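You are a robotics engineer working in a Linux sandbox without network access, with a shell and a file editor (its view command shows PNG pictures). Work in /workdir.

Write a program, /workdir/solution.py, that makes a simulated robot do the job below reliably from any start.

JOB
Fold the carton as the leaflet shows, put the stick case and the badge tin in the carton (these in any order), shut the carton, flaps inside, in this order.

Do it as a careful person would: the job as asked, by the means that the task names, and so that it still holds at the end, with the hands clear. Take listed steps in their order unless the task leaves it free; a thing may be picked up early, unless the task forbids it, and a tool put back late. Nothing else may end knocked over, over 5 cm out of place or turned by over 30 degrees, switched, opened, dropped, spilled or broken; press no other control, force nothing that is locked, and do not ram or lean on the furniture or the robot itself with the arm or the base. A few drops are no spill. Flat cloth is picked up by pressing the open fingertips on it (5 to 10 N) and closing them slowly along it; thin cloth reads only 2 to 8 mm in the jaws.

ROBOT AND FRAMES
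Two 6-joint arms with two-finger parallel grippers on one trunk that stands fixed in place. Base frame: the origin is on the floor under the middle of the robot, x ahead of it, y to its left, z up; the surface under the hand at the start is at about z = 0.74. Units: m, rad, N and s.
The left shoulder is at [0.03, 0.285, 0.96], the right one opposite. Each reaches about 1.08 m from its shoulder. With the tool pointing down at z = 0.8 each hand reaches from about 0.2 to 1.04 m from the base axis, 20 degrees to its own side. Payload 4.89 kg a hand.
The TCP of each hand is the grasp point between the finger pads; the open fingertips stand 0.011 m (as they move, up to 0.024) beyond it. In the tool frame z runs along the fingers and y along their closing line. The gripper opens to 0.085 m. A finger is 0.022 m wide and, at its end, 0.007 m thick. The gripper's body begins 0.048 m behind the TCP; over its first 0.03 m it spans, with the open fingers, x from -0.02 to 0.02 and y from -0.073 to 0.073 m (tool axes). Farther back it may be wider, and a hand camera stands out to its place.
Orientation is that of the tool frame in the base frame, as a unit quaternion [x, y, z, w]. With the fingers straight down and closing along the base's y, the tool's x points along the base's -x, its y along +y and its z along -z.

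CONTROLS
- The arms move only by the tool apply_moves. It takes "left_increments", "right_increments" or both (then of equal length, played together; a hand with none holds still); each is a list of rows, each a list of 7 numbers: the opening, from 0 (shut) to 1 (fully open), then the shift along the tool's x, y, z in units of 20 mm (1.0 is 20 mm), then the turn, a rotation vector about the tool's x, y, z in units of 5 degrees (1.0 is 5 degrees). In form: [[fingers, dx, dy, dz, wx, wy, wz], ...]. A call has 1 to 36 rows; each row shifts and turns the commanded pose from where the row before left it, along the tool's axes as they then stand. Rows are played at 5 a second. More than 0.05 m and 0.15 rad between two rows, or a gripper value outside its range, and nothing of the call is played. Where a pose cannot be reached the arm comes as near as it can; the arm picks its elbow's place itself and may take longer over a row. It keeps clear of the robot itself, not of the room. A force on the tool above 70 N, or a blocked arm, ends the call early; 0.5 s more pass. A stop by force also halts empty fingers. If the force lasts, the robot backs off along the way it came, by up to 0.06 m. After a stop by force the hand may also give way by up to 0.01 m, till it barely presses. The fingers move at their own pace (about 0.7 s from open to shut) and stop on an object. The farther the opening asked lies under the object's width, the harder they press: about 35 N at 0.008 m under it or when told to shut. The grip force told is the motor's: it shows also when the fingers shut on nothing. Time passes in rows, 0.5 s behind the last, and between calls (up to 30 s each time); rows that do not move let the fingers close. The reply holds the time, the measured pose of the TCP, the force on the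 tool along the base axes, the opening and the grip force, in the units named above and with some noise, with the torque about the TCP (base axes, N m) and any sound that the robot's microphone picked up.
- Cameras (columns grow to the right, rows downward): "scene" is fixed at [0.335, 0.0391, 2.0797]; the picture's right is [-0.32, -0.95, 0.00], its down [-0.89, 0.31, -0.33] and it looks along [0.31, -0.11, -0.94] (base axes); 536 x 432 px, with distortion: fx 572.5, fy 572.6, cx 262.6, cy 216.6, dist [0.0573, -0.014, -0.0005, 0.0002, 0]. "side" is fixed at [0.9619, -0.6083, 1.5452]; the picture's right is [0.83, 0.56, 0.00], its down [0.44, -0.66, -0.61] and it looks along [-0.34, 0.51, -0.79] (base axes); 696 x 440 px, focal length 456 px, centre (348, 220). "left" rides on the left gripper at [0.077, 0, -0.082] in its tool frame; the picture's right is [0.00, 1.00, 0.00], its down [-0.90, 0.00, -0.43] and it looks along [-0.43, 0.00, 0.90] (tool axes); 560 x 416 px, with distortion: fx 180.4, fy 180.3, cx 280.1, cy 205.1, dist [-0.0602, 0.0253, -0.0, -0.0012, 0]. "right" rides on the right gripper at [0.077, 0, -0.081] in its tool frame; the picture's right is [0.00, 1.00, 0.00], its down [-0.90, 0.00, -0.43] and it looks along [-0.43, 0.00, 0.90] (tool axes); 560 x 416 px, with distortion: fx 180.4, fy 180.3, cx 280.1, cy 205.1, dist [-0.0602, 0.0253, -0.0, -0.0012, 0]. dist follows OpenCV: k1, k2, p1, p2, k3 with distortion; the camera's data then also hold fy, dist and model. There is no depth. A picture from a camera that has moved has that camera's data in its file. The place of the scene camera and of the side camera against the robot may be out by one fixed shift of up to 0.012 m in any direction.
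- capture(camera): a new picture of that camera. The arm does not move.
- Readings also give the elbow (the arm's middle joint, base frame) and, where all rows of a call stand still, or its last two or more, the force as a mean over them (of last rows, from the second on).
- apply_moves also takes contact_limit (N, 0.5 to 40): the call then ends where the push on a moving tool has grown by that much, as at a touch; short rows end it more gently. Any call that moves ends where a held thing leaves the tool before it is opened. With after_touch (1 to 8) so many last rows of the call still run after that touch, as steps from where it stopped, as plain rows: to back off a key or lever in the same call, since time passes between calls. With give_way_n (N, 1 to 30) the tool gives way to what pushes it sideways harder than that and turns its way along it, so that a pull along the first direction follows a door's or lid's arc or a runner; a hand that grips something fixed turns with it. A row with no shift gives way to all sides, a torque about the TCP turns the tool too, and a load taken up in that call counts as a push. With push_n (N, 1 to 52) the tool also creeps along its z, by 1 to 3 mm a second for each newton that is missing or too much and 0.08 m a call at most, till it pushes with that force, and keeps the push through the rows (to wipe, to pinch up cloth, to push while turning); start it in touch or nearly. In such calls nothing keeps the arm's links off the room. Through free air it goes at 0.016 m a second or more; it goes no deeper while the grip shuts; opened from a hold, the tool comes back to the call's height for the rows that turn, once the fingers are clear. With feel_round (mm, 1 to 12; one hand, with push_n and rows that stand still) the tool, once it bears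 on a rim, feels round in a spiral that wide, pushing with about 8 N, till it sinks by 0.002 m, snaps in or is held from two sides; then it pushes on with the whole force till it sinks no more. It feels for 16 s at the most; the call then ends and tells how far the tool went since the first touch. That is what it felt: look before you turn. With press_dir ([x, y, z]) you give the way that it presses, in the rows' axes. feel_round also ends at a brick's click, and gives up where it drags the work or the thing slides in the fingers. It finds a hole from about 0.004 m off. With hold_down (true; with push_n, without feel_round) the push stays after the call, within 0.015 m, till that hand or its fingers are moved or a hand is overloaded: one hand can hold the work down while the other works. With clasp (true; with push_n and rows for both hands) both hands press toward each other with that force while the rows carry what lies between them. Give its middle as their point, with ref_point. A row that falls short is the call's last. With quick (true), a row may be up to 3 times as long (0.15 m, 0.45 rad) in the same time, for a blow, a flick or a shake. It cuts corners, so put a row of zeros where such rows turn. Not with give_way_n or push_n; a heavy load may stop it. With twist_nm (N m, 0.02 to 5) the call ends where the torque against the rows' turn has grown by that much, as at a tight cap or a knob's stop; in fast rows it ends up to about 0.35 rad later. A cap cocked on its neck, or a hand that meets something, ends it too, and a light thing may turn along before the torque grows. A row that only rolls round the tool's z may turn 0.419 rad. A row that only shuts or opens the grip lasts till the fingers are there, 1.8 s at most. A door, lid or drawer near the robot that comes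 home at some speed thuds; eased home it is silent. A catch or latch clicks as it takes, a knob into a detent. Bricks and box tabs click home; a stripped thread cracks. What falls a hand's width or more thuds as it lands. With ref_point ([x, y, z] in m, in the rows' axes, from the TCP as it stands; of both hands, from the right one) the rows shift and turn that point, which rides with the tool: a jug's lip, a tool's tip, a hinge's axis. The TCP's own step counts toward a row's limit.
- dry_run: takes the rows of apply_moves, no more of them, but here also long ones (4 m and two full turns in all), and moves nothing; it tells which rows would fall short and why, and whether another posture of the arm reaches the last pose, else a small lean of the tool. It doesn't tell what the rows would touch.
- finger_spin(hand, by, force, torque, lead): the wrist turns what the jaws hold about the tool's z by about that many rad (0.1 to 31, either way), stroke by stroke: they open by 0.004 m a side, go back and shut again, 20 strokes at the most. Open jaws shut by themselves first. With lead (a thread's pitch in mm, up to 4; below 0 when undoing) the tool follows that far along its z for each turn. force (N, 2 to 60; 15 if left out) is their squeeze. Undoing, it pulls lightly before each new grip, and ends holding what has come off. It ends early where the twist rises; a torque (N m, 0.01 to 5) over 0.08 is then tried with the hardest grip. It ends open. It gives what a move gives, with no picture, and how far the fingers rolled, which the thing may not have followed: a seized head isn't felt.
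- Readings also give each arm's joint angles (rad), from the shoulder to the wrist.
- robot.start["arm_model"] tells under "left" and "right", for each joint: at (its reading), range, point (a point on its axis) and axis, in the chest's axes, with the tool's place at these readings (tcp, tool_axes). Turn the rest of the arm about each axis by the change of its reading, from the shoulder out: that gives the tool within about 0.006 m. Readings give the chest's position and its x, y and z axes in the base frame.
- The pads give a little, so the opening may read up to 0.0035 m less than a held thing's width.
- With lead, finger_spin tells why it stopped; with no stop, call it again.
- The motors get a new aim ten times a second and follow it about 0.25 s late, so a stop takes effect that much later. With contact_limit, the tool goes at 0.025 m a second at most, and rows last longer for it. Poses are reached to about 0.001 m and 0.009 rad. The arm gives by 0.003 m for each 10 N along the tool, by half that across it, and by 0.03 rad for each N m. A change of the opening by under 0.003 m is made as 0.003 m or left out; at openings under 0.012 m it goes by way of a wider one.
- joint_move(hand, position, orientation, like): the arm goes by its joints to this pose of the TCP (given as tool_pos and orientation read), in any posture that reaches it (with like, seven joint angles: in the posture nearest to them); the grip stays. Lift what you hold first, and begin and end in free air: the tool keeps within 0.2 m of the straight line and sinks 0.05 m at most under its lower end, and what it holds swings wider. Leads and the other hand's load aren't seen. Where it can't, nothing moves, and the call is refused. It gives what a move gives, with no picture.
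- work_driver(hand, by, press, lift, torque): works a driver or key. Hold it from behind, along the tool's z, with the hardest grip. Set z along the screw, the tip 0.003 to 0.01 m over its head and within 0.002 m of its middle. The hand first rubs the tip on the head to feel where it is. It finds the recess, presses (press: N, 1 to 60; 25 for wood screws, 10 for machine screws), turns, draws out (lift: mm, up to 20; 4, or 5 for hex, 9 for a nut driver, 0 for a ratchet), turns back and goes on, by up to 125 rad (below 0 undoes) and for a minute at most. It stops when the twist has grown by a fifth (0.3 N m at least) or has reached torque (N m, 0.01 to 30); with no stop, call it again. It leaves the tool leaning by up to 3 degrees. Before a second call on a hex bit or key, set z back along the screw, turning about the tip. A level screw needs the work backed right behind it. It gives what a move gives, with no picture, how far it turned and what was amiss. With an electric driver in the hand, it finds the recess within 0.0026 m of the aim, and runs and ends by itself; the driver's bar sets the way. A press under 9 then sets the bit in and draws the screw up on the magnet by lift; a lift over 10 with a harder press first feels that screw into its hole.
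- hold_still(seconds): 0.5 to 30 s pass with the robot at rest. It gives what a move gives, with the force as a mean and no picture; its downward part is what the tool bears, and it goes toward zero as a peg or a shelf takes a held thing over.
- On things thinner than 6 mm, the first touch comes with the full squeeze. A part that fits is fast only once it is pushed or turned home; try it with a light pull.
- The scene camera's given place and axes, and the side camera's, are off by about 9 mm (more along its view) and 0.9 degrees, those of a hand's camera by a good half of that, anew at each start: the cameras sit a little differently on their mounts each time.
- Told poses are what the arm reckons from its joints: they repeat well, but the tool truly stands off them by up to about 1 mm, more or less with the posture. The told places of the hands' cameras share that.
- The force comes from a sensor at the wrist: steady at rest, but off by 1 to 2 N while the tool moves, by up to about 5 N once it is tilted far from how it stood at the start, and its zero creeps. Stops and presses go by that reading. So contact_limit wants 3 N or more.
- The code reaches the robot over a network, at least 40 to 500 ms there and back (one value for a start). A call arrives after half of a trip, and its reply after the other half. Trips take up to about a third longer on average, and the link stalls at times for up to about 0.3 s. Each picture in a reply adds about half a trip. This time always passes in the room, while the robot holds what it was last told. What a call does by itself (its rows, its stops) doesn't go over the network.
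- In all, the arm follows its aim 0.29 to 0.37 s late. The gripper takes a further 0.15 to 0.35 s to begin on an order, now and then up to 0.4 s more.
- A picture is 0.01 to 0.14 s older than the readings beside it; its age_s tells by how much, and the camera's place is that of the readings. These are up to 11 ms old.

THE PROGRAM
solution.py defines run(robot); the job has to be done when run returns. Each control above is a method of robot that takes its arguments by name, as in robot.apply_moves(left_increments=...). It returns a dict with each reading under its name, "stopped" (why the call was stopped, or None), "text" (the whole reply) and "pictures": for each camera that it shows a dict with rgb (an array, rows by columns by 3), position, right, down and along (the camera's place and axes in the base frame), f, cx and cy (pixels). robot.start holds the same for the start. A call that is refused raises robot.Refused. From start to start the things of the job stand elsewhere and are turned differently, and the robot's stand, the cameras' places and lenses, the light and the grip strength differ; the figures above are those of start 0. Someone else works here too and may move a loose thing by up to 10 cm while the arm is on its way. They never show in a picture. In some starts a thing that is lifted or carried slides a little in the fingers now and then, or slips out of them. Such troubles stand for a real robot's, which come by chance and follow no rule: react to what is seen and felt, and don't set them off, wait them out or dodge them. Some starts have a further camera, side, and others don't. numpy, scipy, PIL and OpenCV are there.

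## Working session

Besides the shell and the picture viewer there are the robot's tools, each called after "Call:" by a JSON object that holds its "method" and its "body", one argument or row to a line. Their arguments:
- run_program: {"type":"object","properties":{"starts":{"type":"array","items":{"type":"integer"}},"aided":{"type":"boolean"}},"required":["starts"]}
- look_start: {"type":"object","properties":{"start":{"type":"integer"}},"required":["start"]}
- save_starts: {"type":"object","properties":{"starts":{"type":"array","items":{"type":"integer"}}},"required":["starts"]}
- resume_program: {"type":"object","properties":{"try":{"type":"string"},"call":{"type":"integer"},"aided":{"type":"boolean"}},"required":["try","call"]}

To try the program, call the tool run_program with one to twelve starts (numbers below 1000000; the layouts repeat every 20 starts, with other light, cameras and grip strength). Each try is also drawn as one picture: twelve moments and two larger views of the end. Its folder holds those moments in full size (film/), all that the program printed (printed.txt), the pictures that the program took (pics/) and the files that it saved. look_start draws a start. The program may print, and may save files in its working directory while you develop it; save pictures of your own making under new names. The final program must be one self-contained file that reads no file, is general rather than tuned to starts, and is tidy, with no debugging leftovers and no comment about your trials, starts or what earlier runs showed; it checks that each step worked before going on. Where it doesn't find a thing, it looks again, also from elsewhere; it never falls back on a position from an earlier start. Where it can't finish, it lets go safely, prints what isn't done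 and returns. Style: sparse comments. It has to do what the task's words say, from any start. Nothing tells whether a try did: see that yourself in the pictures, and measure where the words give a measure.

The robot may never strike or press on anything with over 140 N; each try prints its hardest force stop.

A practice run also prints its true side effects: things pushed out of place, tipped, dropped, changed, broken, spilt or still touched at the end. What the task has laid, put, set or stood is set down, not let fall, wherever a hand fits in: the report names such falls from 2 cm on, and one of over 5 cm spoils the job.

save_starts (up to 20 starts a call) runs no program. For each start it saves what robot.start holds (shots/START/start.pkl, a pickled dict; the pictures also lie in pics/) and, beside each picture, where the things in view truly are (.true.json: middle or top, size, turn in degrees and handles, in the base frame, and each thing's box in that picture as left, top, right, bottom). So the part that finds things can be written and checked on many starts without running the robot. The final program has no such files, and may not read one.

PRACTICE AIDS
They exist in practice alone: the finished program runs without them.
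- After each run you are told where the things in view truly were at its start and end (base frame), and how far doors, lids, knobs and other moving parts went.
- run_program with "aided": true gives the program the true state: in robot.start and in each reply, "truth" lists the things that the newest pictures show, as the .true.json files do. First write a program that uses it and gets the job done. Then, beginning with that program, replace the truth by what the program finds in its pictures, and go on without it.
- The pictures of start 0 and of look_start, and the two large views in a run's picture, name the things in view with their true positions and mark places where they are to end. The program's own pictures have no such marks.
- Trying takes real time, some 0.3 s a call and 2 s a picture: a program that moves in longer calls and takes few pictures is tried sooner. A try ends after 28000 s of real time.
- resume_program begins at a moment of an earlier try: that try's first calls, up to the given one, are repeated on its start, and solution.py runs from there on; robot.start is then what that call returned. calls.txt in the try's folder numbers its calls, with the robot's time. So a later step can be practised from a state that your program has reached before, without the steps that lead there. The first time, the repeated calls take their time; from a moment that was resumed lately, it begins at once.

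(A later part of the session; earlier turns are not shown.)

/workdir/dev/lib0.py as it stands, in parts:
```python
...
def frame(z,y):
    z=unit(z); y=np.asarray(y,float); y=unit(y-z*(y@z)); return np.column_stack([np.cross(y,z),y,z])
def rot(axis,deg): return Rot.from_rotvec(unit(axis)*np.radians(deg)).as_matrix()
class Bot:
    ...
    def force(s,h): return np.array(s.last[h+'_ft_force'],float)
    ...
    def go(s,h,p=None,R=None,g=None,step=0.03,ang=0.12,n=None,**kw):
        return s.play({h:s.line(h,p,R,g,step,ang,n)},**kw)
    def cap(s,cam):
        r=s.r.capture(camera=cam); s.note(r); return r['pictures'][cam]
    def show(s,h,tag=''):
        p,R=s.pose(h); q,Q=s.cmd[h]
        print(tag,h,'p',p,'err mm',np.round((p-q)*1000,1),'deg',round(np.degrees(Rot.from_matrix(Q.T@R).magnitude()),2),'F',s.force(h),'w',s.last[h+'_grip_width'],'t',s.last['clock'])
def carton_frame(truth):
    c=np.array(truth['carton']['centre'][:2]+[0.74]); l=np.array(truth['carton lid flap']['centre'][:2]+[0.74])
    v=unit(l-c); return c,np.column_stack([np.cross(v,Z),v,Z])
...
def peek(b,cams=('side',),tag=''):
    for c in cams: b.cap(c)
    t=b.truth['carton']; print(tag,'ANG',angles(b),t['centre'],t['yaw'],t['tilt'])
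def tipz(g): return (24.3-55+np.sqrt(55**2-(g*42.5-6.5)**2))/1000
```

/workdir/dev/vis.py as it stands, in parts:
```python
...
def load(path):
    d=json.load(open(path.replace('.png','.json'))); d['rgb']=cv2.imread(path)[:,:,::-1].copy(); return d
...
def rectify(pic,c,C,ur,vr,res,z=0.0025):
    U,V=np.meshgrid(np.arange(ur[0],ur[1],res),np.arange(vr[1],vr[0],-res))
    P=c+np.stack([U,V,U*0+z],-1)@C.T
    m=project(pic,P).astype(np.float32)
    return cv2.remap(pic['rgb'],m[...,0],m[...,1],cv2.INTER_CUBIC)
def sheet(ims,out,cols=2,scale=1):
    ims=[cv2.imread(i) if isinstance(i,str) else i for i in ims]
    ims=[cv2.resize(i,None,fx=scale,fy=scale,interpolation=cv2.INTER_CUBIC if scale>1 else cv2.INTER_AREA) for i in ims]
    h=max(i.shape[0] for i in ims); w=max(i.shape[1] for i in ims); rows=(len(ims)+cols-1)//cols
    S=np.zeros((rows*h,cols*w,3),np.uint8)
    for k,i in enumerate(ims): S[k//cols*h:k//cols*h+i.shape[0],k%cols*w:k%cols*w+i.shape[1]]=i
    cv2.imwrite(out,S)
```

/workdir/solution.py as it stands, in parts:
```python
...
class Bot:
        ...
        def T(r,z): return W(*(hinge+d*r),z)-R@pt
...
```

Call:
{"method": "run_program", "body": {
  "starts": [3],
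  "aided": true
}}

```text
start 3: the program ran to its end; ended at 40 s after 27 calls; force stops 0; side effects: promo is still touched; picture: runs/010_start3/film.png
truly, at the start (base frame, m): carton middle [0.708, 0.063, 0.741], turned 8.0 degrees; stick case middle [0.636, -0.277, 0.748], turned -82.0 degrees; carton inside top [0.708, 0.064, 0.743], turned 8.0 degrees; badge tin middle [0.768, 0.457, 0.748], turned -68.0 degrees; carton lid flap middle [0.668, 0.347, 0.741], turned to 0.0 degrees (shut 90.0, open 0.0); carton lid middle [0.681, 0.257, 0.741], turned to 0.0 degrees (shut 90.0, open 0.0); carton left lid wing middle [0.586, 0.247, 0.741], turned to 0.0 degrees (shut 90.0, open 0.0); carton right lid wing middle [0.775, 0.273, 0.741], turned to 0.0 degrees (shut 90.0, open 0.0); carton inner wall middle [0.729, -0.091, 0.741], turned to 0.0 degrees (shut 90.0, open 0.0); carton left front ear middle [0.618, -0.053, 0.741], turned to -0.0 degrees (shut 90.0, open 0.0); carton wall top middle [0.726, -0.064, 0.741], turned to -0.0 degrees (shut 90.0, open 0.0); carton front wall middle [0.722, -0.037, 0.741], turned to -0.0 degrees (shut 90.0, open 0.0); carton back wall middle [0.694, 0.162, 0.741], turned to -0.0 degrees (shut 90.0, open 0.0); carton left back ear middle [0.59, 0.147, 0.741], turned to 0.0 degrees (shut 90.0, open 0.0); carton right back ear middle [0.799, 0.176, 0.741], turned to 0.0 degrees (shut 90.0, open 0.0); carton right front ear middle [0.827, -0.024, 0.741], turned to -0.0 degrees (shut 90.0, open 0.0)
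truly, at the end (base frame, m): carton middle [0.71, 0.064, 0.741], turned 8.0 degrees; stick case middle [0.636, -0.277, 0.748], turned -82.0 degrees; carton inside top [0.71, 0.065, 0.743], turned 8.0 degrees; badge tin middle [0.768, 0.457, 0.748], turned -68.0 degrees; carton left front ear middle [0.619, -0.049, 0.756], turned to 28.9 degrees (shut 90.0, open 0.0); carton right side middle [0.815, 0.078, 0.741], turned to 0.1 degrees (shut 90.0, open 0.0); carton back wall middle [0.697, 0.163, 0.741], turned to 0.1 degrees (shut 90.0, open 0.0); carton front wall middle [0.724, -0.036, 0.741], turned to 0.0 degrees (shut 90.0, open 0.0); carton inner wall middle [0.731, -0.09, 0.742], turned to -0.0 degrees (shut 90.0, open 0.0); carton wall top middle [0.728, -0.063, 0.742], turned to -0.0 degrees (shut 90.0, open 0.0); carton right back ear middle [0.801, 0.177, 0.742], turned to 0.1 degrees (shut 90.0, open 0.0); carton right front ear middle [0.829, -0.024, 0.742], turned to -0.0 degrees (shut 90.0, open 0.0); carton left side middle [0.606, 0.049, 0.742], turned to 0.4 degrees (shut 90.0, open 0.0); carton left back ear middle [0.592, 0.149, 0.742], turned to 0.1 degrees (shut 90.0, open 0.0); carton lid middle [0.684, 0.258, 0.742], turned to -0.1 degrees (shut 90.0, open 0.0); carton right lid wing middle [0.778, 0.274, 0.742], turned to 0.0 degrees (shut 90.0, open 0.0)
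truly, parts that move: carton lid flap turns from 90 (shut) to 0 (open) degrees: 0 at the start, 0 to 0 on the way, 0 at the end; carton lid turns from 90 (shut) to 0 (open) degrees: 0 at the start, -0.1 to 0 on the way, -0.1 at the end; carton left lid wing turns from 90 (shut) to 0 (open) degrees: 0 at the start, 0 to 0 on the way, 0 at the end; carton right lid wing turns from 90 (shut) to 0 (open) degrees: 0 at the start, 0 to 0 on the way, 0 at the end; carton inner wall turns from 90 (shut) to 0 (open) degrees: 0 at the start, 0 to 0 on the way, -0 at the end; carton left front ear turns from 90 (shut) to 0 (open) degrees: -0 at the start, -0.1 to 63 on the way, 28.9 at the end; carton wall top turns from 90 (shut) to 0 (open) degrees: -0 at the start, -0 to -0 on the way, -0 at the end; carton front wall turns from 90 (shut) to 0 (open) degrees: -0 at the start, -0 to -0 on the way, 0 at the end
 left p [0.7332 0.0667 0.7569] err mm [ 0.4  0.2 13.9] deg 0.26 F [-7.   0.2 31.8] w 0.0854 t 6.9
[ 0.0698 -0.     -0.9976]
pad 5 [(np.float64(-10.3), np.float64(-3.6), np.float64(3.8)), (8.8, -1.5), (9.9, -1.8), (0.3, -0.5)]
 ANG {} [0.71, 0.063, 0.741] 8.0 0
 ANG {} [0.71, 0.063, 0.741] 8.0 0
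ear 4 [(np.float64(-0.8), np.float64(-11.0), np.float64(3.2)), (7.1, 0.2), (6.7, 0.5), (7.0, 1.1), (6.2, 2.6), (6.3, 3.9), (6.0, 4.9), (4.6, 4.5), (4.3, 5.8)]
 ANG {'left front ear': 63.0} [0.71, 0.064, 0.741] 8.0 0
 ANG {'left front ear': 28.9} [0.71, 0.064, 0.741] 8.0 0
 ANG {'left front ear': 28.9} [0.71, 0.064, 0.741] 8.0 0
```

```bash
cd /workdir; cat > dev/e8.py <<'E'
def run(robot):
    b=Bot(robot)
    c,C=carton_frame(b.truth)
    W=lambda u,v,z: c+C@np.array([u,v,z])/1000
    Rl=C@frame([0,-0.6,-0.8],[1,0,0])
    if Rl[2,0]<0: Rl=Rl@rot(Z,180)
    b.go('left',W(25,30,80),Rl,g=1)
    b.go('left',W(25,20,22))
    b.go('left',W(25,20,3),step=0.003); b.show('left')
    g=0.7; hw=g*42.5+3.5
    def pose(u1,z1,u2,z2,lean=0,v=-35):
        a=np.array([u1,v+hw,z1]); d=np.array([u2-u1,0,z2-z1]); d[1]=-np.sqrt((2*hw)**2-d@d)
        R=C@frame(np.cross([1,0,0],-d)*-1,-d)
        R=C@frame(rot(-d,-lean)@np.cross(-d,[1,0,0]),-d)
        return W(*(a+d/2))-R@np.array([-0.011,0,tipz(g)]),R
    def do(*a,step=0.003,pk=True,**k):
        p,R=pose(*a,**k); b.go('right',p,R,g=g,step=step,ang=0.12 if step>0.01 else 0.04); print(a,k,np.round(C.T@b.force('right'),1),np.round(C.T@b.last['right_ft_torque'],2))
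        if pk: peek(b,('right',))
    print(C.T@pose(-140,40,-140,40,20)[1])
    do(-140,40,-146,40,step=0.03,pk=0)
    do(-136,-0.3,-142,0.5,step=0.015,pk=0)
    do(-125,-0.3,-134,0.5,pk=0)
    do(-125,8,-134,0.5)
    do(-125,8,-125,0.5)
    do(-134,8,-124,0.5)
    do(-130,14,-120,8)
    do(-120,20,-116,15,lean=10)
    do(-110,25,-110,25,lean=25)
    do(-100,28,-100,28,lean=35)
    do(-120,20,-120,20,lean=35)
    do(-83,35,-83,35,lean=35)
    do(-115,25,-115,25,lean=35)
    do(-83,35,-83,35,lean=35,pk=0)
    do(-62,32,-62,32,lean=45)
    do(-100,30,-100,30,lean=45)
    peek(b,('side',))
E
cat dev/lib0.py dev/e8.py > solution.py
```

```text
(no output)
```

Call:
{"method": "run_program", "body": {
  "starts": [3],
  "aided": true
}}

```text
start 3: the program ran to its end; ended at 44 s after 32 calls; force stops 0; side effects: promo is still touched; picture: runs/011_start3/film.png
truly, at the start (base frame, m): carton middle [0.708, 0.063, 0.741], turned 8.0 degrees; stick case middle [0.636, -0.277, 0.748], turned -82.0 degrees; carton inside top [0.708, 0.064, 0.743], turned 8.0 degrees; badge tin middle [0.768, 0.457, 0.748], turned -68.0 degrees; carton lid flap middle [0.668, 0.347, 0.741], turned to 0.0 degrees (shut 90.0, open 0.0); carton lid middle [0.681, 0.257, 0.741], turned to 0.0 degrees (shut 90.0, open 0.0); carton left lid wing middle [0.586, 0.247, 0.741], turned to 0.0 degrees (shut 90.0, open 0.0); carton right lid wing middle [0.775, 0.273, 0.741], turned to 0.0 degrees (shut 90.0, open 0.0); carton inner wall middle [0.729, -0.091, 0.741], turned to 0.0 degrees (shut 90.0, open 0.0); carton left front ear middle [0.618, -0.053, 0.741], turned to -0.0 degrees (shut 90.0, open 0.0); carton wall top middle [0.726, -0.064, 0.741], turned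 to -0.0 degrees (shut 90.0, open 0.0); carton front wall middle [0.722, -0.037, 0.741], turned to -0.0 degrees (shut 90.0, open 0.0); carton back wall middle [0.694, 0.162, 0.741], turned to -0.0 degrees (shut 90.0, open 0.0); carton left back ear middle [0.59, 0.147, 0.741], turned to 0.0 degrees (shut 90.0, open 0.0); carton right back ear middle [0.799, 0.176, 0.741], turned to 0.0 degrees (shut 90.0, open 0.0); carton right front ear middle [0.827, -0.024, 0.741], turned to -0.0 degrees (shut 90.0, open 0.0)
truly, at the end (base frame, m): carton middle [0.713, 0.064, 0.741], turned 9.0 degrees; stick case middle [0.636, -0.277, 0.748], turned -82.0 degrees; carton inside top [0.712, 0.065, 0.743], turned 9.0 degrees; badge tin middle [0.768, 0.457, 0.748], turned -68.0 degrees; carton left side middle [0.62, 0.049, 0.762], turned to 58.9 degrees (shut 90.0, open 0.0); carton left front ear middle [0.636, -0.052, 0.762], turned to -0.0 degrees (shut 90.0, open 0.0); carton right side middle [0.817, 0.08, 0.742], turned to 0.1 degrees (shut 90.0, open 0.0); carton back wall middle [0.697, 0.163, 0.741], turned to 0.1 degrees (shut 90.0, open 0.0); carton right back ear middle [0.801, 0.179, 0.742], turned to 0.1 degrees (shut 90.0, open 0.0); carton front wall middle [0.728, -0.036, 0.742], turned to -0.0 degrees (shut 90.0, open 0.0); carton left back ear middle [0.604, 0.148, 0.762], turned to 0.1 degrees (shut 90.0, open 0.0); carton right front ear middle [0.833, -0.021, 0.742], turned to -0.0 degrees (shut 90.0, open 0.0); carton wall top middle [0.733, -0.063, 0.742], turned to -0.0 degrees (shut 90.0, open 0.0); carton inner wall middle [0.737, -0.09, 0.742], turned to -0.0 degrees (shut 90.0, open 0.0); carton lid middle [0.682, 0.258, 0.742], turned to -0.1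 degrees (shut 90.0, open 0.0); carton right lid wing middle [0.776, 0.275, 0.742], turned to 0.0 degrees (shut 90.0, open 0.0)
truly, parts that move: carton lid flap turns from 90 (shut) to 0 (open) degrees: 0 at the start, 0 to 0 on the way, 0 at the end; carton lid turns from 90 (shut) to 0 (open) degrees: 0 at the start, -0.1 to 0 on the way, -0.1 at the end; carton left lid wing turns from 90 (shut) to 0 (open) degrees: 0 at the start, 0 to 0 on the way, 0 at the end; carton right lid wing turns from 90 (shut) to 0 (open) degrees: 0 at the start, 0 to 0 on the way, 0 at the end; carton inner wall turns from 90 (shut) to 0 (open) degrees: 0 at the start, 0 to 0 on the way, -0 at the end; carton left front ear turns from 90 (shut) to 0 (open) degrees: -0 at the start, -0 to -0 on the way, -0 at the end; carton wall top turns from 90 (shut) to 0 (open) degrees: -0 at the start, -0 to -0 on the way, -0 at the end; carton front wall turns from 90 (shut) to 0 (open) degrees: -0 at the start, -0 to -0 on the way, -0 at the end
 left p [0.7308 0.0863 0.7569] err mm [ 0.8  0.  13.9] deg 0.41 F [-7.3 -0.3 32.5] w 0.0854 t 6.9
[[-0.9397  0.      0.342 ]
 [-0.      1.     -0.    ]
 [-0.342   0.     -0.9397]]
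(-140, 40, -146, 40) {} [-0.3 -0.1 -0.2] [-0.01 -0.07 -0.01]
(-136, -0.3, -142, 0.5) {} [-1.  -0.5  1.5] [ 0.06 -0.07  0.03]
(-125, -0.3, -134, 0.5) {} [-10.2   0.7   3.6] [0.12 0.06 0.32]
(-125, 8, -134, 0.5) {} [-9.8  0.4  2.3] [-0.25  0.14  0.19]
 ANG {'left side': 8.2} [0.709, 0.063, 0.741] 8.0 0
(-125, 8, -125, 0.5) {} [-12.3  -0.1   3.6] [-0.23  0.08 -0.07]
 ANG {'left side': 8.1} [0.709, 0.063, 0.741] 8.0 0
(-134, 8, -124, 0.5) {} [-9.2 -1.4  4.4] [-0.18  0.16 -0.36]
 ANG {'left side': 8.1} [0.71, 0.063, 0.741] 8.0 0
(-130, 14, -120, 8) {} [-12.3  -3.1  -1.2] [-0.06  0.2  -0.44]
 ANG {'left side': 13.5} [0.712, 0.063, 0.741] 9.0 0
(-120, 20, -116, 15) {'lean': 10} [-8.8 -1.4 -1.5] [ 0.07  0.11 -0.3 ]
 ANG {'left side': 23.8} [0.712, 0.064, 0.741] 9.0 0
(-110, 25, -110, 25) {'lean': 25} [-6.8 -1.4  0.1] [0.11 0.04 0.28]
 ANG {'left side': 38.1} [0.713, 0.064, 0.741] 9.0 0
(-100, 28, -100, 28) {'lean': 35} [-4.  -0.6 -0.7] [ 0.09 -0.04  0.25]
 ANG {'left side': 49.6} [0.713, 0.064, 0.741] 9.0 0
(-120, 20, -120, 20) {'lean': 35} [ 0.8 -0.6 -0.7] [0.09 0.03 0.1 ]
 ANG {'left side': 25.8} [0.713, 0.064, 0.741] 9.0 0
(-83, 35, -83, 35) {'lean': 35} [-4.   1.8 -2. ] [0.03 0.01 0.25]
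 ANG {'left side': 80.0} [0.713, 0.064, 0.741] 9.0 0
(-115, 25, -115, 25) {'lean': 35} [ 1.3 -0.3 -0.2] [0.09 0.07 0.05]
 ANG {'left side': 38.4} [0.713, 0.064, 0.741] 9.0 0
(-83, 35, -83, 35) {'lean': 35} [-3.   0.7 -1.5] [0.1  0.02 0.25]
(-62, 32, -62, 32) {'lean': 45} [-3.5 -0.7  0.1] [ 0.15 -0.02  0.27]
 ANG {'left side': 116.3} [0.713, 0.064, 0.741] 9.0 0
(-100, 30, -100, 30) {'lean': 45} [ 1.3 -0.9 -0.3] [0.14 0.01 0.14]
 ANG {'left side': 58.9} [0.713, 0.064, 0.741] 9.0 0
 ANG {'left side': 58.9} [0.713, 0.064, 0.741] 9.0 0
```

```bash
cd /workdir
cat > dev/e9.py <<'E'
def run(robot):
    b=Bot(robot); b.grip['right']=0.7; b.cap('scene')
    c=np.array([0.713,0.064,0.74]); C=rot(Z,8.7)
    W=lambda u,v,z: c+C@np.array([u,v,z])/1000
    g=0.7
    def do(u,z,lean,v=-35,pk=True,step=0.005):
        R=C@rot([0,1,0],-lean)@frame([0,0,-1],[0,1,0])
        b.go('right',W(u,v,z)-R@np.array([-0.011,0,tipz(g)]),R,step=step,ang=0.08); print(u,z,lean,np.round(C.T@b.force('right'),1),end=' ')
        if pk: peek(b,('right',))
    do(-62,32,45); robot.hold_still(seconds=30); print('held'); do(-100,30,45); robot.hold_still(seconds=20); peek(b,('right',))
    for k in range(3): do(-62,32,45,pk=0,step=0.01); do(-100,30,45,pk=0,step=0.01)
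    peek(b,('right',))
    do(-62,32,45,pk=0); do(-48,25,45); do(-45,22,45); do(-45,15,45); do(-45,10,45); do(-45,5,45)
    do(-62,32,45,pk=0); do(-100,30,45); peek(b,('side',))
E
cat dev/lib0.py dev/e9.py > solution.py; tail -4 runs/011_start3/calls.txt
```

```text
29 40.1 s capture
30 43.6 s apply_moves
31 43.6 s capture
32 43.7 s capture
```

Call:
{"method": "resume_program", "body": {
  "try": "011_start3",
  "call": 30,
  "aided": true
}}

```text
start 3: the program ran to its end; ended at 123 s after 30 calls; force stops 0; side effects: promo is still touched; picture: runs/012_start3/film.png
truly, at the start (base frame, m): carton middle [0.708, 0.063, 0.741], turned 8.0 degrees; stick case middle [0.636, -0.277, 0.748], turned -82.0 degrees; carton inside top [0.708, 0.064, 0.743], turned 8.0 degrees; badge tin middle [0.768, 0.457, 0.748], turned -68.0 degrees; carton lid flap middle [0.668, 0.347, 0.741], turned to 0.0 degrees (shut 90.0, open 0.0); carton lid middle [0.681, 0.257, 0.741], turned to 0.0 degrees (shut 90.0, open 0.0); carton left lid wing middle [0.586, 0.247, 0.741], turned to 0.0 degrees (shut 90.0, open 0.0); carton right lid wing middle [0.775, 0.273, 0.741], turned to 0.0 degrees (shut 90.0, open 0.0); carton inner wall middle [0.729, -0.091, 0.741], turned to 0.0 degrees (shut 90.0, open 0.0); carton left front ear middle [0.618, -0.053, 0.741], turned to -0.0 degrees (shut 90.0, open 0.0); carton wall top middle [0.726, -0.064, 0.741], turned to -0.0 degrees (shut 90.0, open 0.0); carton front wall middle [0.722, -0.037, 0.741], turned to -0.0 degrees (shut 90.0, open 0.0); carton back wall middle [0.694, 0.162, 0.741], turned to -0.0 degrees (shut 90.0, open 0.0); carton left back ear middle [0.59, 0.147, 0.741], turned to 0.0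 degrees (shut 90.0, open 0.0); carton right back ear middle [0.799, 0.176, 0.741], turned to 0.0 degrees (shut 90.0, open 0.0); carton right front ear middle [0.827, -0.024, 0.741], turned to -0.0 degrees (shut 90.0, open 0.0)
truly, at the end (base frame, m): carton middle [0.715, 0.064, 0.741], turned 9.0 degrees; stick case middle [0.636, -0.277, 0.748], turned -82.0 degrees; carton inside top [0.715, 0.066, 0.743], turned 9.0 degrees; badge tin middle [0.768, 0.457, 0.748], turned -68.0 degrees; carton left side middle [0.634, 0.051, 0.766], turned to 88.4 degrees (shut 90.0, open 0.0); carton left front ear middle [0.635, -0.048, 0.765], turned to -31.0 degrees (shut 90.0, open 0.0); carton back wall middle [0.699, 0.164, 0.742], turned to 0.1 degrees (shut 90.0, open 0.0); carton right side middle [0.819, 0.081, 0.742], turned to 0.1 degrees (shut 90.0, open 0.0); carton right back ear middle [0.803, 0.18, 0.742], turned to 0.2 degrees (shut 90.0, open 0.0); carton front wall middle [0.731, -0.035, 0.742], turned to 0.2 degrees (shut 90.0, open 0.0); carton left back ear middle [0.604, 0.144, 0.765], turned to -32.6 degrees (shut 90.0, open 0.0); carton right front ear middle [0.836, -0.02, 0.742], turned to -0.0 degrees (shut 90.0, open 0.0); carton wall top middle [0.736, -0.062, 0.742], turned to -0.0 degrees (shut 90.0, open 0.0); carton inner wall middle [0.74, -0.089, 0.742], turned to -0.0 degrees (shut 90.0, open 0.0); carton lid middle [0.683, 0.258, 0.742], turned to -0.2 degrees (shut 90.0, open 0.0); carton right lid wing middle [0.777, 0.277, 0.742], turned to -0.0 degrees (shut 90.0, open 0.0)
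truly, parts that move: carton lid flap turns from 90 (shut) to 0 (open) degrees: 0 at the start, 0 to 0 on the way, 0 at the end; carton lid turns from 90 (shut) to 0 (open) degrees: 0 at the start, -0.2 to 0 on the way, -0.2 at the end; carton left lid wing turns from 90 (shut) to 0 (open) degrees: 0 at the start, 0 to 0 on the way, 0 at the end; carton right lid wing turns from 90 (shut) to 0 (open) degrees: 0 at the start, 0 to 0 on the way, -0 at the end; carton inner wall turns from 90 (shut) to 0 (open) degrees: 0 at the start, 0 to 0 on the way, -0 at the end; carton left front ear turns from 90 (shut) to 0 (open) degrees: -0 at the start, -63.7 to -0 on the way, -31 at the end; carton wall top turns from 90 (shut) to 0 (open) degrees: -0 at the start, -0 to -0 on the way, -0 at the end; carton front wall turns from 90 (shut) to 0 (open) degrees: -0 at the start, -0 to 0.2 on the way, 0.2 at the end
-62 32 45 [-2.9 -0.5  0.3]  ANG {'left side': 122.9} [0.713, 0.064, 0.741] 9.0 0
held
-100 30 45 [ 1.2 -0.9  0.2]  ANG {'left side': 72.8} [0.713, 0.064, 0.741] 9.0 0
 ANG {'left side': 72.7} [0.713, 0.064, 0.741] 9.0 0
-62 32 45 [-2.6 -0.7  0.1] -100 30 45 [ 1.1 -0.7 -0.3] -62 32 45 [-2.6 -0.6 -0.1] -100 30 45 [ 1.4 -0.8 -0.1] -62 32 45 [-2.7 -0.7  0. ] -100 30 45 [ 1.7 -1.   0. ]  ANG {'left side': 72.9} [0.713, 0.064, 0.741] 9.0 0
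-62 32 45 [-2.6 -0.2  0. ] -48 25 45 [-15.1  -1.7   8.5]  ANG {'left side': 137.8, 'left front ear': -5.8, 'left back ear': -5.7} [0.713, 0.064, 0.741] 9.0 0
-45 22 45 [-16.9  -1.4  12.6]  ANG {'left side': 141.3, 'left front ear': -13.1, 'left back ear': -13.1} [0.715, 0.064, 0.741] 9.0 0
-45 15 45 [-15.   -1.4  23.1]  ANG {'left side': 144.5, 'left front ear': -21.5, 'left back ear': -21.5} [0.715, 0.064, 0.741] 9.0 0
-45 10 45 [-14.4  -2.   31. ]  ANG {'left side': 148.3, 'left front ear': -32.2, 'left back ear': -32.1} [0.715, 0.064, 0.741] 9.0 0
-45 5 45 [-11.9  -1.5  36.4]  ANG {'left side': 158.1, 'left front ear': -63.7, 'left back ear': -68.1} [0.715, 0.064, 0.741] 9.0 0
STOP stopped in row 7 (right hand): the held thing left the tool; the commanded pose is now the measured one
-62 32 45 [ 0.2 -0.9  0.2] -100 30 45 [ 1.5 -0.6 -0.1]  ANG {'left side': 88.4, 'left front ear': -31.0, 'left back ear': -32.6} [0.715, 0.064, 0.741] 9.0 0
 ANG {'left side': 88.4, 'left front ear': -31.0, 'left back ear': -32.6} [0.715, 0.064, 0.741] 9.0 0
```

```bash
cd /workdir
python3 - <<'E'
import sys; sys.path.insert(0,'dev')
from vis import *
ims=[]
for s in range(20):
    p=load(f'shots/{s}/pics/000_scene.png')
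    # rows: x from 1.25 down to .3 ; cols: y from .7 to -.7
    C=np.array([[0,1,0],[-1,0,0],[0,0,1.]])
    im=rectify(p,np.array([0,0,0.74]),C,(-0.7,0.7),(0.3,1.2),0.004,0)[:,:,::-1].copy()
    for x in np.arange(0.4,1.2,0.1):
        r=int(round((1.2-x)/0.004)); im[r,::4]=255; cv2.putText(im,'%.1f'%x,(0,r),0,0.3,(255,255,255))
    im[::4,175]=255; cv2.putText(im,str(s),(320,15),0,0.5,(0,255,255))
    ims.append(im)
sheet(ims,'pics/a.png',5)
E
```

```text
(no output)
```

View /workdir/pics/a.png

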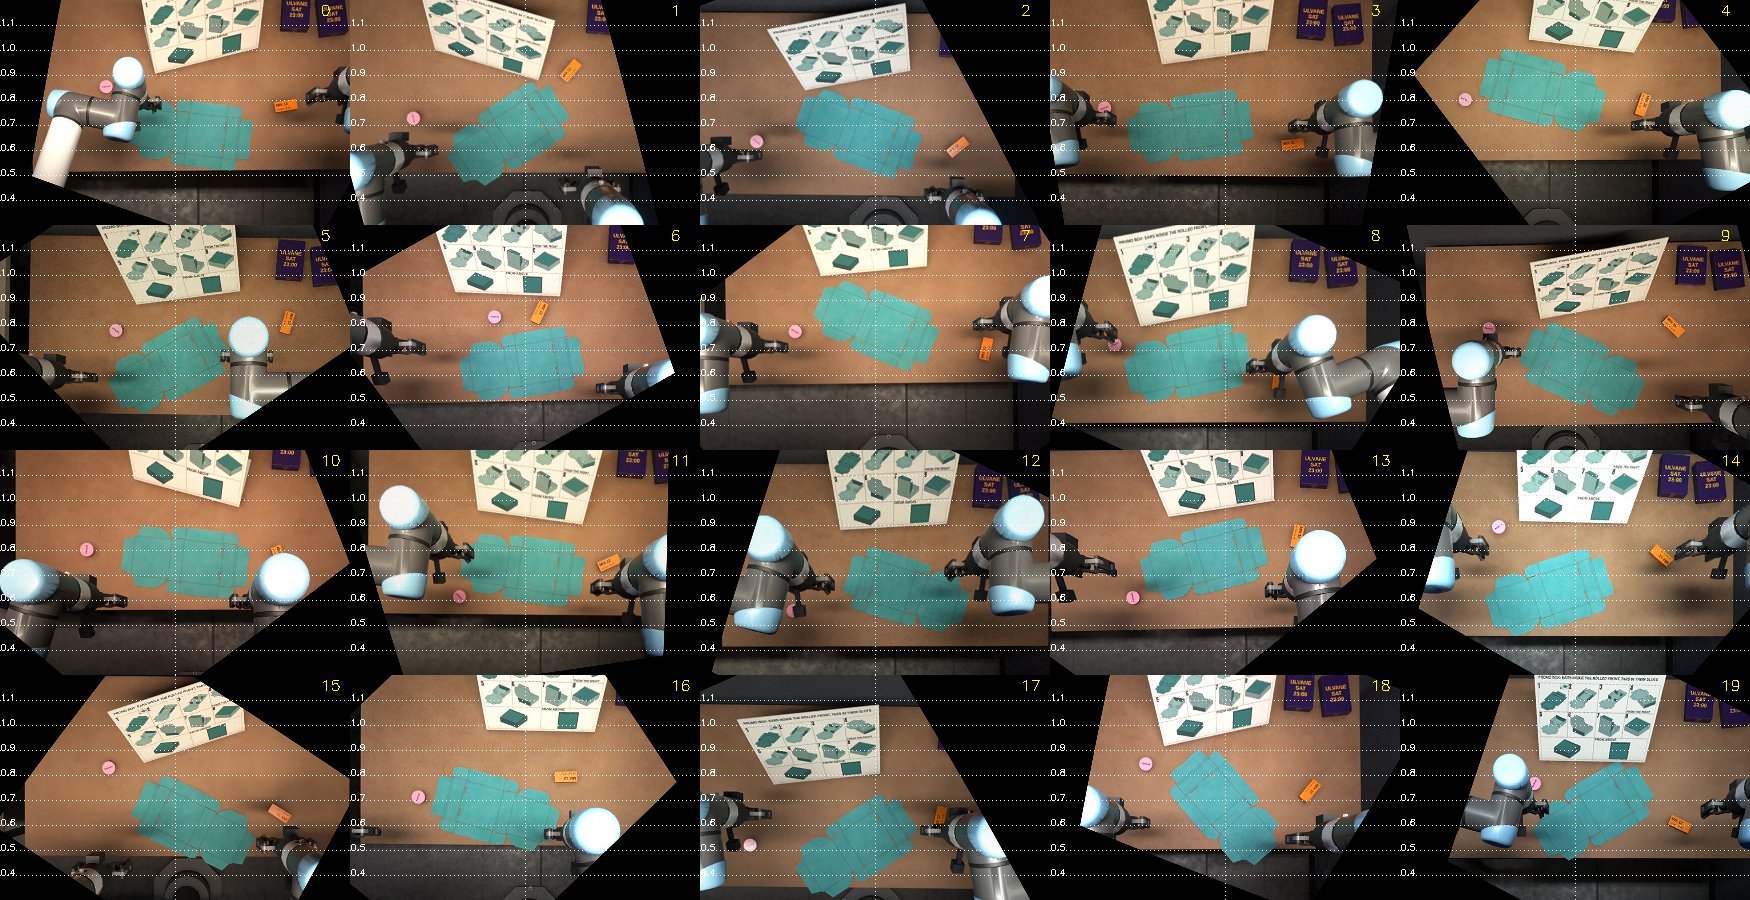

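```bash
cd /workdir
cat > dev/motion.py <<'E'
import re

import cv2
import numpy as np
from scipy.optimize import least_squares
from scipy.spatial.transform import Rotation

UP = np.array([0.0, 0.0, 1.0])


class Failed(Exception):
    pass


def unit(v):
    v = np.asarray(v, float)
    return v / np.linalg.norm(v)


def turn(axis, degrees):
    return Rotation.from_rotvec(unit(axis) * np.radians(degrees)).as_matrix()


def sin(degrees):
    return np.sin(np.radians(degrees))


def cos(degrees):
    return np.cos(np.radians(degrees))


def aim(camera, lean=(0, 0)):
    """Fingers down, the camera toward `camera`, the hand's body leaning by the vector `lean` (degrees)."""
    x = unit([camera[0], camera[1], 0])
    R = np.column_stack([x, np.cross(-UP, x), -UP])
    angle = np.hypot(*lean)
    return turn([-lean[1], lean[0], 0], angle) @ R if angle else R


def tip_reach(gap):
    """How far the fingertips stand beyond the TCP at this gap (mm)."""
    return np.sqrt(55.0 ** 2 - (gap / 2 - 6.5) ** 2) - 30.7


def corners(gap):
    """The fingertips' corners in the tool frame, from the middle between the tips (mm)."""
    return np.array([[x, s * (gap / 2 + y), 0] for x in (-11, 11) for s in (-1, 1) for y in (0, 7)])


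def corner(R, gap, toward):
    """The place on the fingertips' ends that lies farthest along `toward`."""
    c = corners(gap)
    reach = c @ R.T @ unit(toward)
    return c[reach > reach.max() - 0.05].mean(0)


class Frame:
    """A frame on the table in mm: u away from the robot, v toward the lid; mirrored if the lid is at the right."""

    def __init__(self, origin, yaw, mirror=1):
        self.origin, self.yaw, self.mirror = np.array(origin, float), yaw, mirror
        self.axes = turn(UP, yaw) @ np.diag([1.0, mirror, 1.0])

    def world(self, points):
        return self.origin + np.asarray(points, float) @ self.axes.T

    def local(self, points):
        return (np.asarray(points, float) - self.origin) @ self.axes

    def world_turn(self, R):
        return self.axes @ R @ np.diag([1.0, self.mirror, 1.0])

    def local_turn(self, R):
        return self.axes.T @ R @ np.diag([1.0, self.mirror, 1.0])


BASE = Frame((0, 0, 0), 0)


class Hand:
    """One hand's commanded and measured state (mm, base frame)."""

    def __init__(self, name, reply):
        self.name = name
        self.read(reply)
        self.p, self.R, self.gap = self.at, self.axes, min(self.width, 85.0)

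    def read(self, reply):
        self.at = np.array(reply[self.name + "_tool_pos"], float) * 1000
        self.axes = Rotation.from_quat(reply[self.name + "_orientation"]).as_matrix()
        self.force = np.array(reply[self.name + "_ft_force"], float)
        self.width = reply[self.name + "_grip_width"] * 1000

    def tip(self):
        return self.p + self.R[:, 2] * tip_reach(self.gap)


class Path:
    """Rows of commanded poses for one hand, given by where a place on its fingertips goes in a frame."""

    def __init__(self, hand, frame):
        self.hand, self.frame, self.rows = hand, frame, []
        self.p, self.R, self.gap = frame.local(hand.p), frame.local_turn(hand.R), hand.gap

    def point(self, ref=(0, 0, 0)):
        return self.p + self.R @ (np.array(ref, float) + (0, 0, tip_reach(self.gap)))

    def to(self, point=None, R=None, gap=None, ref=(0, 0, 0), speed=150, spin=35, rows=1):
        start, R0, gap0 = self.point(ref), self.R, self.gap
        point = start if point is None else np.array(point, float)
        R = R0 if R is None else R
        gap = gap0 if gap is None else gap
        w = Rotation.from_matrix(R0.T @ R).as_rotvec()
        n = int(np.ceil(max(rows, np.linalg.norm(point - start) / speed * 5, np.degrees(np.linalg.norm(w)) / spin * 5)))
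        for k in np.arange(1, n + 1) / n:
            self.R = R0 @ Rotation.from_rotvec(w * k).as_matrix()
            self.gap = gap0 + (gap - gap0) * k
            self.p = start + (point - start) * k - self.R @ (np.array(ref, float) + (0, 0, tip_reach(self.gap)))
            self.rows.append((self.frame.world(self.p), self.frame.world_turn(self.R), self.gap))
        return self

    def by(self, shift, **how):
        return self.to(self.point() + shift, **how)

    def height(self, z, **how):
        return self.by((0, 0, z - self.point()[2]), **how)

    def wait(self, seconds):
        return self.to(rows=round(seconds * 5))


class Rig:
    def __init__(self, robot):
        self.robot = robot
        self.hands = {name: Hand(name, robot.start) for name in ("left", "right")}

    def read(self, reply):
        self.reply = reply
        for hand in self.hands.values():
            hand.read(reply)

    def hold(self, seconds):
        self.read(self.robot.hold_still(seconds=seconds))

    @staticmethod
    def increments(hand, rows):
        p, R, out = hand.p, hand.R, []
        for q, Q, gap in rows:
            w = np.degrees(Rotation.from_matrix(R.T @ Q).as_rotvec())
            out.append([float(v) for v in (np.clip(gap / 85, 0, 1), *(R.T @ (q - p) / 20), *(w / 5))])
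            p, R = q, Q
        return out

    def play(self, *paths, **options):
        n = max(len(path.rows) for path in paths)
        todo = {path.hand: path.rows + path.rows[-1:] * (n - len(path.rows)) for path in paths if path.rows}
        done = 0
        while done < n:
            part = {hand: rows[done:done + 36] for hand, rows in todo.items()}
            self.read(self.robot.apply_moves(**{h.name + "_increments": self.increments(h, r) for h, r in part.items()}, **options))
            stopped = self.reply["stopped"]
            if not stopped:
                for hand, rows in part.items():
                    hand.p, hand.R, hand.gap = rows[-1]
                done += 36
                continue
            print("STOP", stopped)
            row = re.search(r"row (\d+)", stopped)
            row = int(row.group(1)) if row else 1
            for hand, rows in part.items():
                hand.p, hand.R, hand.gap = hand.at, hand.axes, rows[min(row, len(rows)) - 1][2]
            if "held thing" not in stopped:
                return stopped
            done += row
        for hand in todo:
            if np.linalg.norm(hand.at - hand.p) > 3 + np.linalg.norm(hand.force):
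                print("SHORT", hand.name, hand.at - hand.p, hand.force)
                hand.p, hand.R = hand.at, hand.axes
                return "short"
        return None
E
cat > dev/aid.py <<'E'


np.set_printoptions(precision=1, suppress=True, linewidth=200)
PIV = {'carton left side': (-81.5, 0), 'carton right side': (81.5, 0), 'carton front wall': (0, -76.5), 'carton back wall': (0, 76.5)}
LIDPIV = {'carton lid': (0, 124.6), 'carton lid flap': (0, 267.6), 'carton left lid wing': (-77, 196.3), 'carton right lid wing': (77, 196.3)}
SHORT = {'left side': 'sl', 'right side': 'sr', 'left front ear': 'efl', 'right front ear': 'efr', 'left back ear': 'ebl', 'right back ear': 'ebr', 'front wall': 'fw', 'wall top': 'top', 'inner wall': 'in', 'back wall': 'bw', 'lid': 'lid', 'lid flap': 'flap', 'left lid wing': 'wl', 'right lid wing': 'wr'}
def truth(job, cams=('scene',)):
    T = {}
    for c in cams:
        for t in job.rig.robot.capture(camera=c).get('truth') or []: T[t['name']] = t
    return T
def true_frame(T):
    a = [(0, 0)]; b = [T['carton']['centre'][:2]]
    flat = all(abs(T.get(n, {}).get('now', 0)) < 2 for n in ('carton back wall', 'carton lid')) and all(T[n]['centre'][2] < 0.745 for n in ('carton lid',) if n in T)
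    for n, q in {**PIV, **(LIDPIV if flat else {})}.items():
        if n in T: a.append(q); b.append(T[n]['pivot'][:2])
    a = np.array(a, float); b = np.array(b) * 1000; y0 = T['carton']['yaw']
    def f(x): return np.r_[(a @ turn(UP, x[2])[:2, :2].T + x[:2] - b).ravel(), (x[2] - y0)]
    x = least_squares(f, [*b[0], y0]).x
    if abs(y0) > 90: return Frame((x[0], x[1], 740), (x[2] % 360) - 180, -1)
    return Frame((x[0], x[1], 740), x[2], 1)
def peek(job, tag='', cams=('scene', 'side'), set=True):
    T = truth(job, cams)
    ang = ' '.join('%s=%.0f' % (SHORT[n[7:]], T[n]['now']) for n in ['carton ' + k for k in SHORT] if n in T and abs(T[n]['now']) > 1.5)
    if 'carton' in T:
        f = true_frame(T); job.true = f
        if set: job.frame = f
        print('[%s] t=%.0f' % (tag, job.rig.reply['clock']), ang, '| at', f.origin[:2], round(f.yaw, 1), 'tilt', T['carton']['tilt'])
    else: print('[%s] no carton' % tag, ang)
    return T
def feel(job, hand, tag=''):
    print('   ', tag, hand.name, 'F', hand.force @ job.frame.axes, 'err', (hand.at - hand.p) @ job.frame.axes, 'w %.1f' % hand.width)
E
cat > dev/steps.py <<'E'


class Job:
    def __init__(self, robot):
        self.rig = Rig(robot)
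        self.rig.read(robot.start)
        self.play = self.rig.play

    def choose_hands(self):
        names = ("right", "left")[::self.frame.mirror]
        self.front_hand, self.lid_hand = (self.rig.hands[n] for n in names)

    def path(self, hand):
        return Path(hand, self.frame)

    def outward(self, hand):
        return 1 if hand is self.lid_hand else -1

    def park(self, hand):
        s = self.outward(hand)
        path = self.path(hand)
        path.height(max(path.point()[2], 110))
        return path.to((-20, 60 + s * 300, 170), aim((-1, 0)), 85)

    def pin(self, hand, u, v, gap=85, lean=40, force=30, z=3, above=110):
        """Press the card down with the fingertips, the hand leaning to its own side."""
        s = self.outward(hand)
        R = aim((0, -s), (0, s * lean))
        low = corner(R, gap, -UP)
        path = self.path(hand)
        path.height(max(path.point()[2], above))
        path.to((u, v + s * 10, above), R, gap, low).to((u, v, z + 8), ref=low, speed=100)
        self.play(path.to((u, v, z - force / 2.3), ref=low, speed=25))

    def unpin(self, hand, above=110):
        self.play(self.path(hand).by((0, 0, 25), speed=50).height(above))

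    def pry(self, hand, edge, out, camera, gap, first, lift=8, push=5, above=90):
        """Get a finger below a flat panel's edge: the other finger raises it by friction first."""
        out = np.array([*out, 0.0])
        along = np.array([*first, 0.0])
        edge = np.array([*edge, 0.0])
        half = gap / 2 + 3.5
        level = aim(camera)
        sign = np.sign(level[:, 1] @ along)
        ref = (-11 * np.sign(level[:, 0] @ out), 0, 0)

        def fingers(out1, z1, out2, z2, **how):
            line = out * (out1 - out2) + UP * (z1 - z2)
            y = sign * unit(line + along * np.sqrt(4 * half ** 2 - line @ line))
            x = unit(level[:, 0] - y * (y @ level[:, 0]))
            path.to(edge + out * (out1 + out2) / 2 + UP * (z1 + z2) / 2, np.column_stack([x, y, np.cross(x, y)]), gap, ref, **how)

        path = self.path(hand)
        path.height(max(path.point()[2], above))
        fingers(7, above, 13, above)
        fingers(7, 8, 13, 9)
        fingers(6, -0.5, 12, 1, speed=25)
        fingers(-push, -0.5, 5, 1, speed=15)
        self.play(path); feel(self, hand, 'edge')
        path = self.path(hand)
        fingers(-push, lift, 5, 0.5, speed=8, spin=12)
        fingers(-push, lift, -push, 0.5, speed=12, spin=15)
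        fingers(5, lift, -push - 1, 0.5, speed=12, spin=15)
        return path, fingers

    def fold(self, hand, hinge, out, length, camera, gap, first, angle, seconds, reach=None):
        path, fingers = self.pry(hand, np.add(hinge, np.multiply(out, length)), out, camera, gap, first)
        for a in (20, 30, 40, 50):
            x = length * (cos(a) - 1) - 4
            fingers(x + (6 if a == 20 else 0), length * sin(a) - 9, x, length * sin(a) - 9, speed=25, spin=20)
        r = reach or length - 12
        for a in [*range(65, angle, 12), angle]:
            x = r * cos(a) + 1.5 * sin(a) - length if a > 90 else length * (cos(a) - 1) + 1.5
            z = 1.5 + r * sin(a) - 1.5 * cos(a) if a > 90 else r
            fingers(x, z, x, z, speed=35)
        self.play(path); feel(self, hand, 'fold')
        self.rig.hold(seconds)
        path.rows.clear()
        for a in [*range(angle - 15, 90, -15)]:
            fingers(r * cos(a) - length + 2, 3 + r * sin(a), r * cos(a) - length + 2, 3 + r * sin(a), speed=50)
        fingers(25 - length, r, 25 - length, r, speed=50)
        return path

    def sweep_ear(self, hand, side, end, angle=150, seconds=4, radius=38, z=28):
        """Swing an ear of a standing side inward."""
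        R = aim((-1, 0), (0, end * 0))
        path = self.path(hand)
        path.height(max(path.point()[2], 90))

        def place(a):
            along = np.array([-side * sin(a), end * cos(a), 0])
            normal = np.array([side * cos(a), end * sin(a), 0])
            return np.array([side * 87, end * 73.2, z]) + along * radius + normal * (1.5 + (corners(0) @ R.T @ normal).max())

        path.to(place(-25) + (0, 0, 90 - z), R, 0).to(place(-25), speed=100)
        for a in [*range(0, angle, 15), angle]:
            path.to(place(a), speed=60)
        self.play(path); feel(self, hand, 'ear')
        self.rig.hold(seconds)
        path = self.path(hand)
        for a in range(angle - 20, 60, -20):
            path.to(place(a), speed=80)
        self.play(path.height(90))
E
cat > mk <<'E'
#!/bin/sh
cd /workdir; cat dev/motion.py $(ls dev/vision.py 2>/dev/null) dev/steps.py dev/aid.py dev/$1 > solution.py; python3 -m py_compile solution.py
E
chmod +x mk
cat > dev/x1.py <<'E'
def run(robot):
    j=Job(robot); peek(j,'start'); j.choose_hands(); F,L=j.front_hand,j.lid_hand
    j.play(j.park(F),j.park(L))
    # drag
    R=aim((-1,0))
    j.play(j.path(L).to((0,50,60),R,85).to((0,50,10)).to((0,50,-3),speed=25)); feel(j,L,'press')
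    goal=Frame((665,-40*j.frame.mirror,740),0,j.frame.mirror)
    j.play(Path(L,goal).to((0,50,-3),R,speed=40,spin=10)); feel(j,L,'drag')
    j.frame=goal; j.unpin(L); peek(j,'dragged')
    j.pin(L,10,35); feel(j,L,'pin')
    p=j.fold(F,(-81.5,-35),(-1,0),48.3,(-1,0),56,(0,1),133,10); peek(j,'held',set=False); j.play(p.height(90)); peek(j,'near')
    p=j.fold(F,(81.5,-35),(1,0),48.3,(-1,0),56,(0,1),133,10); peek(j,'held',set=False); j.play(p.height(90)); peek(j,'far')
    j.sweep_ear(F,-1,-1); peek(j,'ear'); j.sweep_ear(F,1,-1); peek(j,'ear')
E
./mk x1.py
```

```text
(no output)
```

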